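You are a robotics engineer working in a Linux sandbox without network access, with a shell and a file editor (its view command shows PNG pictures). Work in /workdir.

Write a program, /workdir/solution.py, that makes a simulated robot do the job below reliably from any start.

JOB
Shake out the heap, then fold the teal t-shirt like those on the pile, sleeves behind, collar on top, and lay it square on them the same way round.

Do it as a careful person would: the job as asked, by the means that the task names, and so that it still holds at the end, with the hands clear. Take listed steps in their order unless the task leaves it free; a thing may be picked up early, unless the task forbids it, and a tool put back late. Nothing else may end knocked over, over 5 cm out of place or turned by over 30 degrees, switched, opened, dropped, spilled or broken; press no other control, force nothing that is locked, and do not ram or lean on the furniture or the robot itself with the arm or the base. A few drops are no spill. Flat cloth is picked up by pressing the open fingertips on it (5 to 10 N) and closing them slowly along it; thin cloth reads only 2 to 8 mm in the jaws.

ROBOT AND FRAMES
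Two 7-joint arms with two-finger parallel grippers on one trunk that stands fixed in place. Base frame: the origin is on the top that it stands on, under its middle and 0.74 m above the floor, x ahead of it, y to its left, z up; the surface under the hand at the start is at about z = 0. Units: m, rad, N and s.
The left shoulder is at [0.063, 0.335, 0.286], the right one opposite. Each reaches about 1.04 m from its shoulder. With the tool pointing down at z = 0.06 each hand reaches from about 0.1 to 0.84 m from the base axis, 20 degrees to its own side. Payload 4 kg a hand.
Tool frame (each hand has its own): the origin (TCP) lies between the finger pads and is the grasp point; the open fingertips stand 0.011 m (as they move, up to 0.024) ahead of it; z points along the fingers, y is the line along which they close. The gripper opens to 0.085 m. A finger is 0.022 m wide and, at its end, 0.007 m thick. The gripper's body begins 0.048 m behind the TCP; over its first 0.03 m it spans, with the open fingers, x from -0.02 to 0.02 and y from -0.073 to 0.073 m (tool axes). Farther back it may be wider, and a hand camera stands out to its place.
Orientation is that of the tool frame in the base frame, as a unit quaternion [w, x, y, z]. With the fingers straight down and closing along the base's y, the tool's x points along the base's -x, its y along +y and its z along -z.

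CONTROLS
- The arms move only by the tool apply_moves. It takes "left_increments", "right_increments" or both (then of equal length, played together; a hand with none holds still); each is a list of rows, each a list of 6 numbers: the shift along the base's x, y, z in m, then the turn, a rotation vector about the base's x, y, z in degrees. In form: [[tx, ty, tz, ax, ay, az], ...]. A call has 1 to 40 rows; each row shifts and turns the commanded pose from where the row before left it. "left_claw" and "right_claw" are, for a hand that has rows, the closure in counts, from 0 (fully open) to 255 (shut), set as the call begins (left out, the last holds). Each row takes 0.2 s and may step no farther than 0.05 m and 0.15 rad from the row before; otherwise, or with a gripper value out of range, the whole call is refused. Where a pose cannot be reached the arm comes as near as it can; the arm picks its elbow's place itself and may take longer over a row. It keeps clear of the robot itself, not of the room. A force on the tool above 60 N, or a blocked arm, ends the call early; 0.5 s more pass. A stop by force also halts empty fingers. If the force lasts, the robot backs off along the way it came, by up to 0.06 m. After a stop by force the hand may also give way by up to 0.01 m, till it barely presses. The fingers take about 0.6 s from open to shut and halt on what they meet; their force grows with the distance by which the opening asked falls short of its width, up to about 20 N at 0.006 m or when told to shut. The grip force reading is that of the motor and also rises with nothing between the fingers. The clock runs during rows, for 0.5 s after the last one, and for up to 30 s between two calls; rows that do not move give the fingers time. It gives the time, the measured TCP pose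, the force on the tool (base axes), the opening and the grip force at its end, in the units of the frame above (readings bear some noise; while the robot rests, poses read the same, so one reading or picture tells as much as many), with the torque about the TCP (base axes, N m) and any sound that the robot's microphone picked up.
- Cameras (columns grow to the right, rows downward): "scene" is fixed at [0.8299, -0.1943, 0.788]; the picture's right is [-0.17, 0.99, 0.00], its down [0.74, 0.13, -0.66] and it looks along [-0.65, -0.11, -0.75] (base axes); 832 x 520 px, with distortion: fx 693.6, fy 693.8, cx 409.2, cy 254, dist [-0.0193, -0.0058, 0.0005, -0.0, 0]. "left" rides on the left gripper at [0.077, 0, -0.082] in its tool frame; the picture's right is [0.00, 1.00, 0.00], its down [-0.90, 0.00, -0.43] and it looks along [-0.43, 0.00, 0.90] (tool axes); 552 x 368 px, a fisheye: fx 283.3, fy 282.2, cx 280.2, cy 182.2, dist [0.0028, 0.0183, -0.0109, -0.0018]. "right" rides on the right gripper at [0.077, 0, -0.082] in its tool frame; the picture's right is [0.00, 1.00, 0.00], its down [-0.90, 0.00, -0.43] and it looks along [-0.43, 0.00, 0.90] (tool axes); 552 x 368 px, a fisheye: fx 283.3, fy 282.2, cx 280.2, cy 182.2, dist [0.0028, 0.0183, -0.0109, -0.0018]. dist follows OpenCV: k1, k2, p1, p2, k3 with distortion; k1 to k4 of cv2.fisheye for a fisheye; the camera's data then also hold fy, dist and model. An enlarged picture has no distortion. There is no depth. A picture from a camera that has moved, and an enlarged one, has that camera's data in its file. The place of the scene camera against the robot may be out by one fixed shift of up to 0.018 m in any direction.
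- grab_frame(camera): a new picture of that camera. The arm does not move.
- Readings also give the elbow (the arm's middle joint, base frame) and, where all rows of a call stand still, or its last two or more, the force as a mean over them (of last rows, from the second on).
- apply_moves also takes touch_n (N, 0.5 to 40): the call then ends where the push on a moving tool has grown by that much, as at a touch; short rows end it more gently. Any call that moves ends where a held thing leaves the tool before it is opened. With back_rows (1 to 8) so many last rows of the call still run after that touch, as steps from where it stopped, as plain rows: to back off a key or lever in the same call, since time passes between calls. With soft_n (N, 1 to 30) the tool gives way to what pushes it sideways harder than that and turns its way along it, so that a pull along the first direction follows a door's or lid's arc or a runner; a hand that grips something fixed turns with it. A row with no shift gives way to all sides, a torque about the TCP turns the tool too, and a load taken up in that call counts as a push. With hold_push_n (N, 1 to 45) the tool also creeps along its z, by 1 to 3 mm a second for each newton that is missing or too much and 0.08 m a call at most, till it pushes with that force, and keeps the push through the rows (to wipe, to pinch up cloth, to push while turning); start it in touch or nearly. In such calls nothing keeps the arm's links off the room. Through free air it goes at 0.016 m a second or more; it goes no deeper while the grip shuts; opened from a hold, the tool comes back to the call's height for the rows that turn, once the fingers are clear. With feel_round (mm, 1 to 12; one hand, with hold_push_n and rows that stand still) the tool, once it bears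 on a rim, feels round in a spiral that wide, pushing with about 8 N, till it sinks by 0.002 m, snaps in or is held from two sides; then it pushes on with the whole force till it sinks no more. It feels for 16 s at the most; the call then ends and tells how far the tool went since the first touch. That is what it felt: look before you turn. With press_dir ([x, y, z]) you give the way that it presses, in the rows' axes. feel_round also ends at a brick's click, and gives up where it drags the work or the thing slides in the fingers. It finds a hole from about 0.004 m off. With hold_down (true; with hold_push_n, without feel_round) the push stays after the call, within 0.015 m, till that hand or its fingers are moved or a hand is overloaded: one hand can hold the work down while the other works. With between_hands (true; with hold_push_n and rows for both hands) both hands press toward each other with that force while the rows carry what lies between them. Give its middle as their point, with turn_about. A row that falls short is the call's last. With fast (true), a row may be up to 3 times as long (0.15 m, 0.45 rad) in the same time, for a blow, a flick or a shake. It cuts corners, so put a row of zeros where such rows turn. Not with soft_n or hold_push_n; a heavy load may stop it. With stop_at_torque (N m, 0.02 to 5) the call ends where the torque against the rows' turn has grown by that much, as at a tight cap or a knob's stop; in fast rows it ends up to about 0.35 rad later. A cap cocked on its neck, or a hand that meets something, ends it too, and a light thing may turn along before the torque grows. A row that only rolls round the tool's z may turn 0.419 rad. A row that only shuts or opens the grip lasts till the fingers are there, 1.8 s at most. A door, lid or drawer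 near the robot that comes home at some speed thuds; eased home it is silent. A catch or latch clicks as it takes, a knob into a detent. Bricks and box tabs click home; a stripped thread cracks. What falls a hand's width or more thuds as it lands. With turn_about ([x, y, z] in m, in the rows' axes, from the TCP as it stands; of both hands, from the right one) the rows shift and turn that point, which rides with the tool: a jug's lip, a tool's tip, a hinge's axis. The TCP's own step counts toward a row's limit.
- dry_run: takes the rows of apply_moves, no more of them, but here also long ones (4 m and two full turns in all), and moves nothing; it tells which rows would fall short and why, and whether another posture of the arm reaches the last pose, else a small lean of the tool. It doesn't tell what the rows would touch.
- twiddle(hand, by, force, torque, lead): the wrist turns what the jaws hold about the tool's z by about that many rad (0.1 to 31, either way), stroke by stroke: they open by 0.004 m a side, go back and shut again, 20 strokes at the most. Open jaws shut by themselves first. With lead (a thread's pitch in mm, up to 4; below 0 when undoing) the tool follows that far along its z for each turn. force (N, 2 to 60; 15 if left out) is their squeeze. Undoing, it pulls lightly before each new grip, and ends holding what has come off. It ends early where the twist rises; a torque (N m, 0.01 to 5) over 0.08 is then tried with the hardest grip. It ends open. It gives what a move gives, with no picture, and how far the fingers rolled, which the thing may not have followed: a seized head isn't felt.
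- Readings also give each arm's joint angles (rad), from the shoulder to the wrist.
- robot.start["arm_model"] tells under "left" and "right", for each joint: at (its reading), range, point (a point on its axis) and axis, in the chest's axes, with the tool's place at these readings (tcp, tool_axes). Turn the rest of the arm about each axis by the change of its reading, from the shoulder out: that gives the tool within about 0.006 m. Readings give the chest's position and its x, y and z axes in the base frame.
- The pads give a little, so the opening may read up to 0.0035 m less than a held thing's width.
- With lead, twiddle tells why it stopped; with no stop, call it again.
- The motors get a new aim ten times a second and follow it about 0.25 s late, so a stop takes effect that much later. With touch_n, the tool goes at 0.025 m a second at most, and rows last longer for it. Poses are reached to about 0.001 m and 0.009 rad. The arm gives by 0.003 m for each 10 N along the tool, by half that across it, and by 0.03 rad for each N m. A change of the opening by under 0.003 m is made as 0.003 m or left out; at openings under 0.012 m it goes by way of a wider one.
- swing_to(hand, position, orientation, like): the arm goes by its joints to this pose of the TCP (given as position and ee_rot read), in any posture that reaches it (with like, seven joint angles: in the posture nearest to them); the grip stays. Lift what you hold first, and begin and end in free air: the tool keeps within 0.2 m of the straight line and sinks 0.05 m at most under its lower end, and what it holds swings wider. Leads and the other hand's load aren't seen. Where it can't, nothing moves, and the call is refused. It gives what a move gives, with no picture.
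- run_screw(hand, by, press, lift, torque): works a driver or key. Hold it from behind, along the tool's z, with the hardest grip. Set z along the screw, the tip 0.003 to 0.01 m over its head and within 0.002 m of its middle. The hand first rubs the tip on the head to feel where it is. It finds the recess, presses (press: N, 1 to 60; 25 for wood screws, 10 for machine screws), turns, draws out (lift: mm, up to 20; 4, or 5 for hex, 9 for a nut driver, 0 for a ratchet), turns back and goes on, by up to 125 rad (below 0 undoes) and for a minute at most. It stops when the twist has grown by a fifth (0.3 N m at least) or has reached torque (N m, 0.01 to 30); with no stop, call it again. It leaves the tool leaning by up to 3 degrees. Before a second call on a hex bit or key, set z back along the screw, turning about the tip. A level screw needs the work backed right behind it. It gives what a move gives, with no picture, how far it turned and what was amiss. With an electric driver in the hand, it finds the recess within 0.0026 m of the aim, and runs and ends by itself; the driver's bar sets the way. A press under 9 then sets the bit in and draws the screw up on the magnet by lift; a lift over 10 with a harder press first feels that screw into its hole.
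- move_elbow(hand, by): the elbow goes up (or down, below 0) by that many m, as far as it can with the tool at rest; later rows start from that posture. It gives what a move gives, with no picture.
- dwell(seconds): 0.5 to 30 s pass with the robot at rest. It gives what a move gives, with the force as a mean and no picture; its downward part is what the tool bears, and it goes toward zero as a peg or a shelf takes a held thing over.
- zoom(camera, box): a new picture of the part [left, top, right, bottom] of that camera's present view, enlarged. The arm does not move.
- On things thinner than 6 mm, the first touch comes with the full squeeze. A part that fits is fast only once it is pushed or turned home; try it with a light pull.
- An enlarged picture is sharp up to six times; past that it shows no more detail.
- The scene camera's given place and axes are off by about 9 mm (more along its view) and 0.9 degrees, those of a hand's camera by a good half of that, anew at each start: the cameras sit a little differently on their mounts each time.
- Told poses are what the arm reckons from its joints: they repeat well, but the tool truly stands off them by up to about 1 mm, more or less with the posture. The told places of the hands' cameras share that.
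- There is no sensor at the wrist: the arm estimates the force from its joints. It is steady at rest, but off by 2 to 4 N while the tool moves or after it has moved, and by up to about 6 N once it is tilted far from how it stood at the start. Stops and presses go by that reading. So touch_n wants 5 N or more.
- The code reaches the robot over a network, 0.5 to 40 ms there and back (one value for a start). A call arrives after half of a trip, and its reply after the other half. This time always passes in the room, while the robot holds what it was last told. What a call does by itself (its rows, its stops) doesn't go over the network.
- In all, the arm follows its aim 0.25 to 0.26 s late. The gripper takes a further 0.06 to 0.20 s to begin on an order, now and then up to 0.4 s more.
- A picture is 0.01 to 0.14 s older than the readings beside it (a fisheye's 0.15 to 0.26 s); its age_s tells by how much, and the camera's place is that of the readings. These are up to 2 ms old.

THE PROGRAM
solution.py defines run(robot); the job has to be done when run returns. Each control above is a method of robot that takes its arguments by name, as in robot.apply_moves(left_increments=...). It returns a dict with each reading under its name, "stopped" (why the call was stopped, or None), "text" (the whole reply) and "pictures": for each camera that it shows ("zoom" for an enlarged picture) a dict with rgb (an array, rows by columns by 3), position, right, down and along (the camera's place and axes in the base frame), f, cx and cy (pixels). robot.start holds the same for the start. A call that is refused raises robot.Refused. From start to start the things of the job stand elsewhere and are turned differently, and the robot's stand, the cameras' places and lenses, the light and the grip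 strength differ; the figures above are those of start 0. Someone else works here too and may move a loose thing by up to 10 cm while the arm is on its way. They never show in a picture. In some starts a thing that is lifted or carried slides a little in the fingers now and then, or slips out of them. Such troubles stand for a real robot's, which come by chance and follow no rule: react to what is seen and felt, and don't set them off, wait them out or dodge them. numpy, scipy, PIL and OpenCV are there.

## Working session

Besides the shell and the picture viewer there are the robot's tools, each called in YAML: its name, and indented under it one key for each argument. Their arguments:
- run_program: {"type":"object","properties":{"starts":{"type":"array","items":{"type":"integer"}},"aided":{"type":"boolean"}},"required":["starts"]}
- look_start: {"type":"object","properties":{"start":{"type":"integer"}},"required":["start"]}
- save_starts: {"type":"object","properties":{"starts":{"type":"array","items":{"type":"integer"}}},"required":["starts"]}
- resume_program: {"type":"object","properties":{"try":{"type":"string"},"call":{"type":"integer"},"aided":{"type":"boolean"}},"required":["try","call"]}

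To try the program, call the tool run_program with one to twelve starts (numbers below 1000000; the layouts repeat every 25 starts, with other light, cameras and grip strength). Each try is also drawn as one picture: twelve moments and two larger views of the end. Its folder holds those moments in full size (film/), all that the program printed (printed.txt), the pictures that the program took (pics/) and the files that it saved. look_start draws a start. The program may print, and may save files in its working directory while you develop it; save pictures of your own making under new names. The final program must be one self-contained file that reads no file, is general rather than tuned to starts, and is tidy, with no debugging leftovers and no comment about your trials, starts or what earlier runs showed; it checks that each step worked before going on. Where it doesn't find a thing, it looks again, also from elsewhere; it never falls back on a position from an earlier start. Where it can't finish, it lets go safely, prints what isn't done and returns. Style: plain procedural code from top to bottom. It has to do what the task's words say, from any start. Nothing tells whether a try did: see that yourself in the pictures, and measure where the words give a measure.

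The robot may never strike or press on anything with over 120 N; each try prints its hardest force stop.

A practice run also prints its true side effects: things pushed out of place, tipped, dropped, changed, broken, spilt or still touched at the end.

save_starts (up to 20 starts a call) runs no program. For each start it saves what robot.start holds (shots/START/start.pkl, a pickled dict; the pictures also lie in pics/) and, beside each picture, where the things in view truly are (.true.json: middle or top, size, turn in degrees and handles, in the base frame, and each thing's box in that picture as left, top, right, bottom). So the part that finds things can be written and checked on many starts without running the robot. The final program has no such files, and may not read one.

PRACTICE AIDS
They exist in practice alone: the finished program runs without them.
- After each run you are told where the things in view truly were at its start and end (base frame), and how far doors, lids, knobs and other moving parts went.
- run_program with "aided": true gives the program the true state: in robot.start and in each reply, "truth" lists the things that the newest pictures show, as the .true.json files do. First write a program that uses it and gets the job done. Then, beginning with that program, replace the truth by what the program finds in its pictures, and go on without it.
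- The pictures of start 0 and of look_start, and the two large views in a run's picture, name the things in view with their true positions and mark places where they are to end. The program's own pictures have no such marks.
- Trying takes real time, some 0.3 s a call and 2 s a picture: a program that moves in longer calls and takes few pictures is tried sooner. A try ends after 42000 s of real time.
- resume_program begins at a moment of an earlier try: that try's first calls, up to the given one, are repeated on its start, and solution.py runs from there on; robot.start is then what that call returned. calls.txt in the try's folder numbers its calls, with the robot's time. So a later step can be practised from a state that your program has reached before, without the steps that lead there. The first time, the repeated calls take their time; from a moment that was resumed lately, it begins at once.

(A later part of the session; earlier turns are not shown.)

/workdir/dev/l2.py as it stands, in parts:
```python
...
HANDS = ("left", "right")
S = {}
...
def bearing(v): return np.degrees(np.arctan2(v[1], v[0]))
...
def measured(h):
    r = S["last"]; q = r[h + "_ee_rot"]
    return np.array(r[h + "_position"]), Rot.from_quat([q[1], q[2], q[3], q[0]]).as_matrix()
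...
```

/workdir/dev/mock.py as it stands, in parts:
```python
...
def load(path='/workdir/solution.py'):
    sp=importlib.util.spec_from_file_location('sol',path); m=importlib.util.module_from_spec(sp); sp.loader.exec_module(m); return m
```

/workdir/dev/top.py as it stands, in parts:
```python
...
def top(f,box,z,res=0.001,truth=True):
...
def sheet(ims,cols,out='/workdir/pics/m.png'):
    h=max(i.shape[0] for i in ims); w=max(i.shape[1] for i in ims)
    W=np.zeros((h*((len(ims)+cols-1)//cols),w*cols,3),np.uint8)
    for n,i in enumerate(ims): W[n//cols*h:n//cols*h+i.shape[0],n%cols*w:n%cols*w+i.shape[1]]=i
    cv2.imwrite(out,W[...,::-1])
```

View /workdir/pics/m.png

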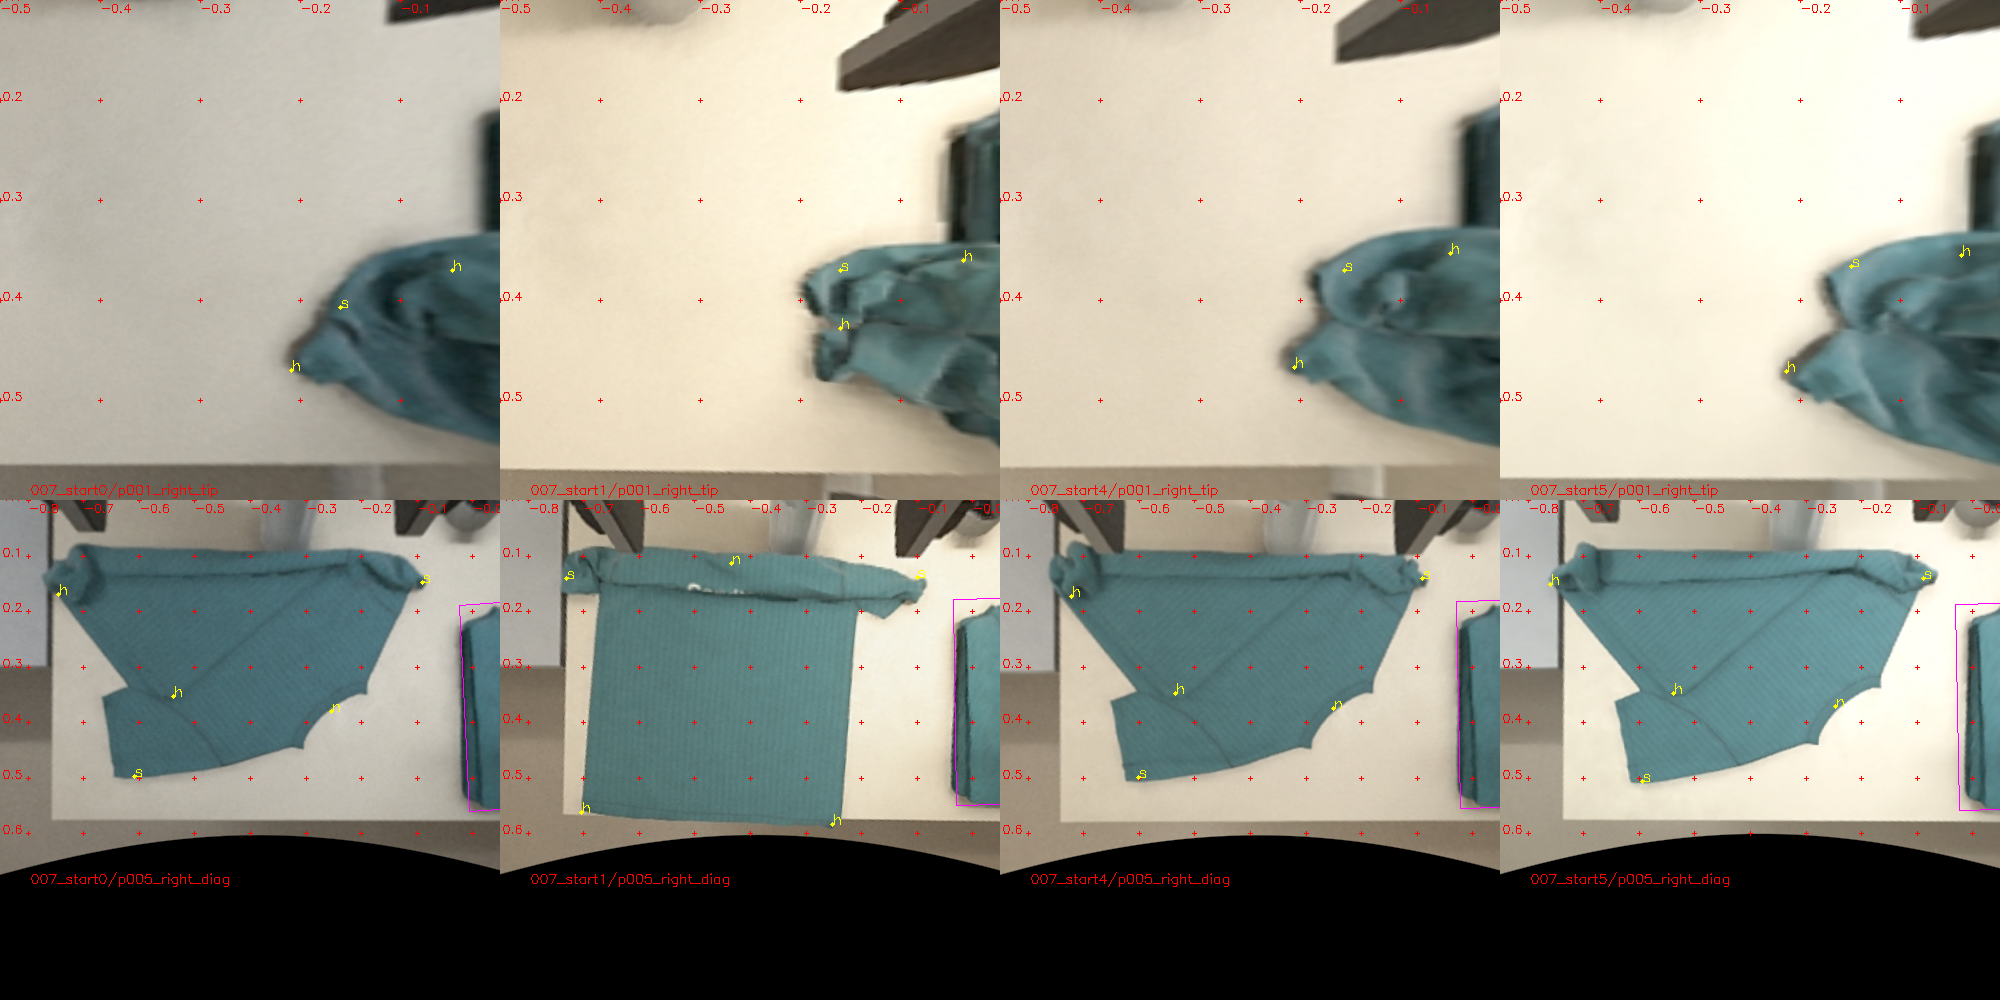

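```bash
cd /workdir/dev; python3 -c "
from top import *
import glob
ims=[]
for f in sorted(glob.glob('/workdir/runs/004_start0/p*.pkl')):
    d=pickle.load(open(f,'rb')); p=d[0] if isinstance(d,tuple) else d
    print(f,np.round(p['position'],2),np.round(p['along'],2))
    pickle.dump((p,None),open('/tmp/x.pkl','wb'))
    if 'scene' not in f: ims.append(top('/tmp/x.pkl',(0.15,0.6,-0.5,0.3),0.01,0.0012))
sheet(ims,3)
for s in range(25):
    st=pickle.load(open(f'/workdir/shots/{s}/start.pkl','rb'))
    S['last']=st
    print(s,*[(np.round(measured(h)[0],2).tolist(),round(bearing(measured(h)[1][:,0])),st[h+'_joint angles'][6]) for h in HANDS], np.round(st['chest position'],3), np.round(st['arm_model']['left']['point'][0],3))
"
```

```text
/workdir/runs/004_start0/p001_left_.pkl [0.37 0.18 0.56] [ 0.25 -0.   -0.97]
/workdir/runs/004_start0/p002_right_.pkl [ 0.31 -0.42  0.58] [ 0.26 -0.01 -0.97]
/workdir/runs/004_start0/p003_scene_.pkl [ 0.83 -0.19  0.79] [-0.65 -0.11 -0.75]
/workdir/runs/004_start0/p004_left_.pkl [0.38 0.12 0.45] [ 0.1  0.  -1. ]
/workdir/runs/004_start0/p005_right_.pkl [ 0.36 -0.3   0.4 ] [ 0.1  0.  -1. ]
/workdir/runs/004_start0/p006_left_.pkl [0.37 0.48 0.4 ] [ 0.24 -0.9  -0.36]
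/workdir/runs/004_start0/p007_scene_.pkl [ 0.83 -0.19  0.79] [-0.65 -0.11 -0.75]
/workdir/runs/004_start0/p008_left_.pkl [0.37 0.48 0.4 ] [ 0.24 -0.9  -0.36]
/workdir/runs/004_start0/p009_scene_.pkl [ 0.83 -0.19  0.79] [-0.65 -0.11 -0.75]
0 ([0.54, -0.02, 0.29], 180, 2.464) ([0.39, -0.53, 0.36], 180, -2.477) [0.    0.    0.286] [ 0.06   0.33  -0.128]
1 ([0.54, -0.07, 0.29], 180, 2.464) ([0.4, -0.49, 0.36], 180, -2.581) [ 0.    -0.     0.286] [ 0.06   0.33  -0.128]
2 ([0.43, 0.52, 0.31], -180, -2.477) ([0.37, 0.06, 0.25], 180, 2.262) [-0.     0.     0.286] [ 0.06   0.33  -0.128]
3 ([0.47, 0.59, 0.29], 180, -2.363) ([0.37, 0.05, 0.3], 180, 2.264) [0.    0.    0.286] [ 0.06   0.33  -0.128]
4 ([0.46, -0.06, 0.38], 180, 2.375) ([0.43, -0.52, 0.31], 180, -2.47) [-0.     0.     0.286] [ 0.06   0.33  -0.128]
5 ([0.46, -0.02, 0.36], 180, 2.456) ([0.43, -0.62, 0.28], 180, -2.382) [ 0.    -0.     0.286] [ 0.06   0.33  -0.128]
6 ([0.39, 0.43, 0.32], 180, -2.74) ([0.37, 0.04, 0.32], 180, 2.283) [-0.     0.     0.286] [ 0.06   0.33  -0.128]
7 ([0.46, -0.05, 0.38], 180, 2.393) ([0.36, -0.46, 0.35], 180, -2.728) [-0.     0.     0.286] [ 0.06   0.33  -0.128]
8 ([0.46, -0.05, 0.37], 180, 2.412) ([0.46, -0.55, 0.28], 180, -2.409) [0.    0.    0.286] [ 0.06   0.33  -0.128]
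9 ([0.46, -0.06, 0.38], 180, 2.311) ([0.43, -0.45, 0.37], 180, -2.562) [-0.     0.     0.286] [ 0.06   0.33  -0.128]
10 ([0.46, -0.06, 0.38], 180, 2.384) ([0.45, -0.59, 0.27], 180, -2.402) [ 0.    -0.     0.286] [ 0.06   0.33  -0.128]
11 ([0.46, -0.07, 0.38], 180, 2.377) ([0.43, -0.47, 0.35], 180, -2.545) [-0.     0.     0.286] [ 0.06   0.33  -0.128]
12 ([0.46, -0.03, 0.37], 180, 2.457) ([0.41, -0.59, 0.31], 180, -2.4) [0.    0.    0.286] [ 0.06   0.33  -0.128]
13 ([0.46, -0.04, 0.38], 180, 2.318) ([0.36, -0.51, 0.38], 180, -2.541) [0.    0.    0.286] [ 0.06   0.33  -0.128]
14 ([0.45, -0.08, 0.33], 180, 2.269) ([0.42, -0.47, 0.3], 180, -2.567) [-0.     0.     0.286] [ 0.06   0.33  -0.128]
15 ([0.46, -0.06, 0.38], 180, 2.388) ([0.47, -0.5, 0.34], 180, -2.477) [-0.     0.     0.286] [ 0.06   0.33  -0.128]
16 ([0.46, -0.05, 0.38], 180, 2.395) ([0.41, -0.44, 0.32], 180, -2.346) [-0.    -0.     0.286] [ 0.06   0.33  -0.128]
17 ([0.54, -0.02, 0.29], -180, 2.459) ([0.4, -0.48, 0.38], 180, -2.613) [0.    0.    0.286] [ 0.06   0.33  -0.128]
18 ([0.44, 0.61, 0.27], 180, -2.421) ([0.37, 0.06, 0.3], 180, 2.257) [ 0.    -0.     0.286] [ 0.06   0.33  -0.128]
19 ([0.45, -0.09, 0.25], 180, 2.327) ([0.37, -0.45, 0.35], 180, -2.758) [0.    0.    0.286] [ 0.06   0.33  -0.128]
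20 ([0.45, -0.07, 0.36], 180, 2.398) ([0.37, -0.5, 0.35], 180, -2.587) [-0.     0.     0.286] [ 0.06   0.33  -0.128]
21 ([0.37, -0.07, 0.33], 180, 2.094) ([0.36, -0.51, 0.34], 180, -2.531) [ 0.    -0.     0.286] [ 0.06   0.33  -0.128]
22 ([0.54, -0.01, 0.28], 180, 2.41) ([0.42, -0.49, 0.3], 180, -2.506) [-0.    -0.     0.286] [ 0.06   0.33  -0.128]
23 ([0.45, -0.09, 0.31], 180, 2.353) ([0.42, -0.49, 0.38], 180, -2.555) [ 0.    -0.     0.286] [ 0.06   0.33  -0.128]
24 ([0.46, -0.03, 0.38], 180, 2.391) ([0.44, -0.49, 0.3], 180, -2.501) [-0.    -0.     0.286] [ 0.06   0.33  -0.128]
```

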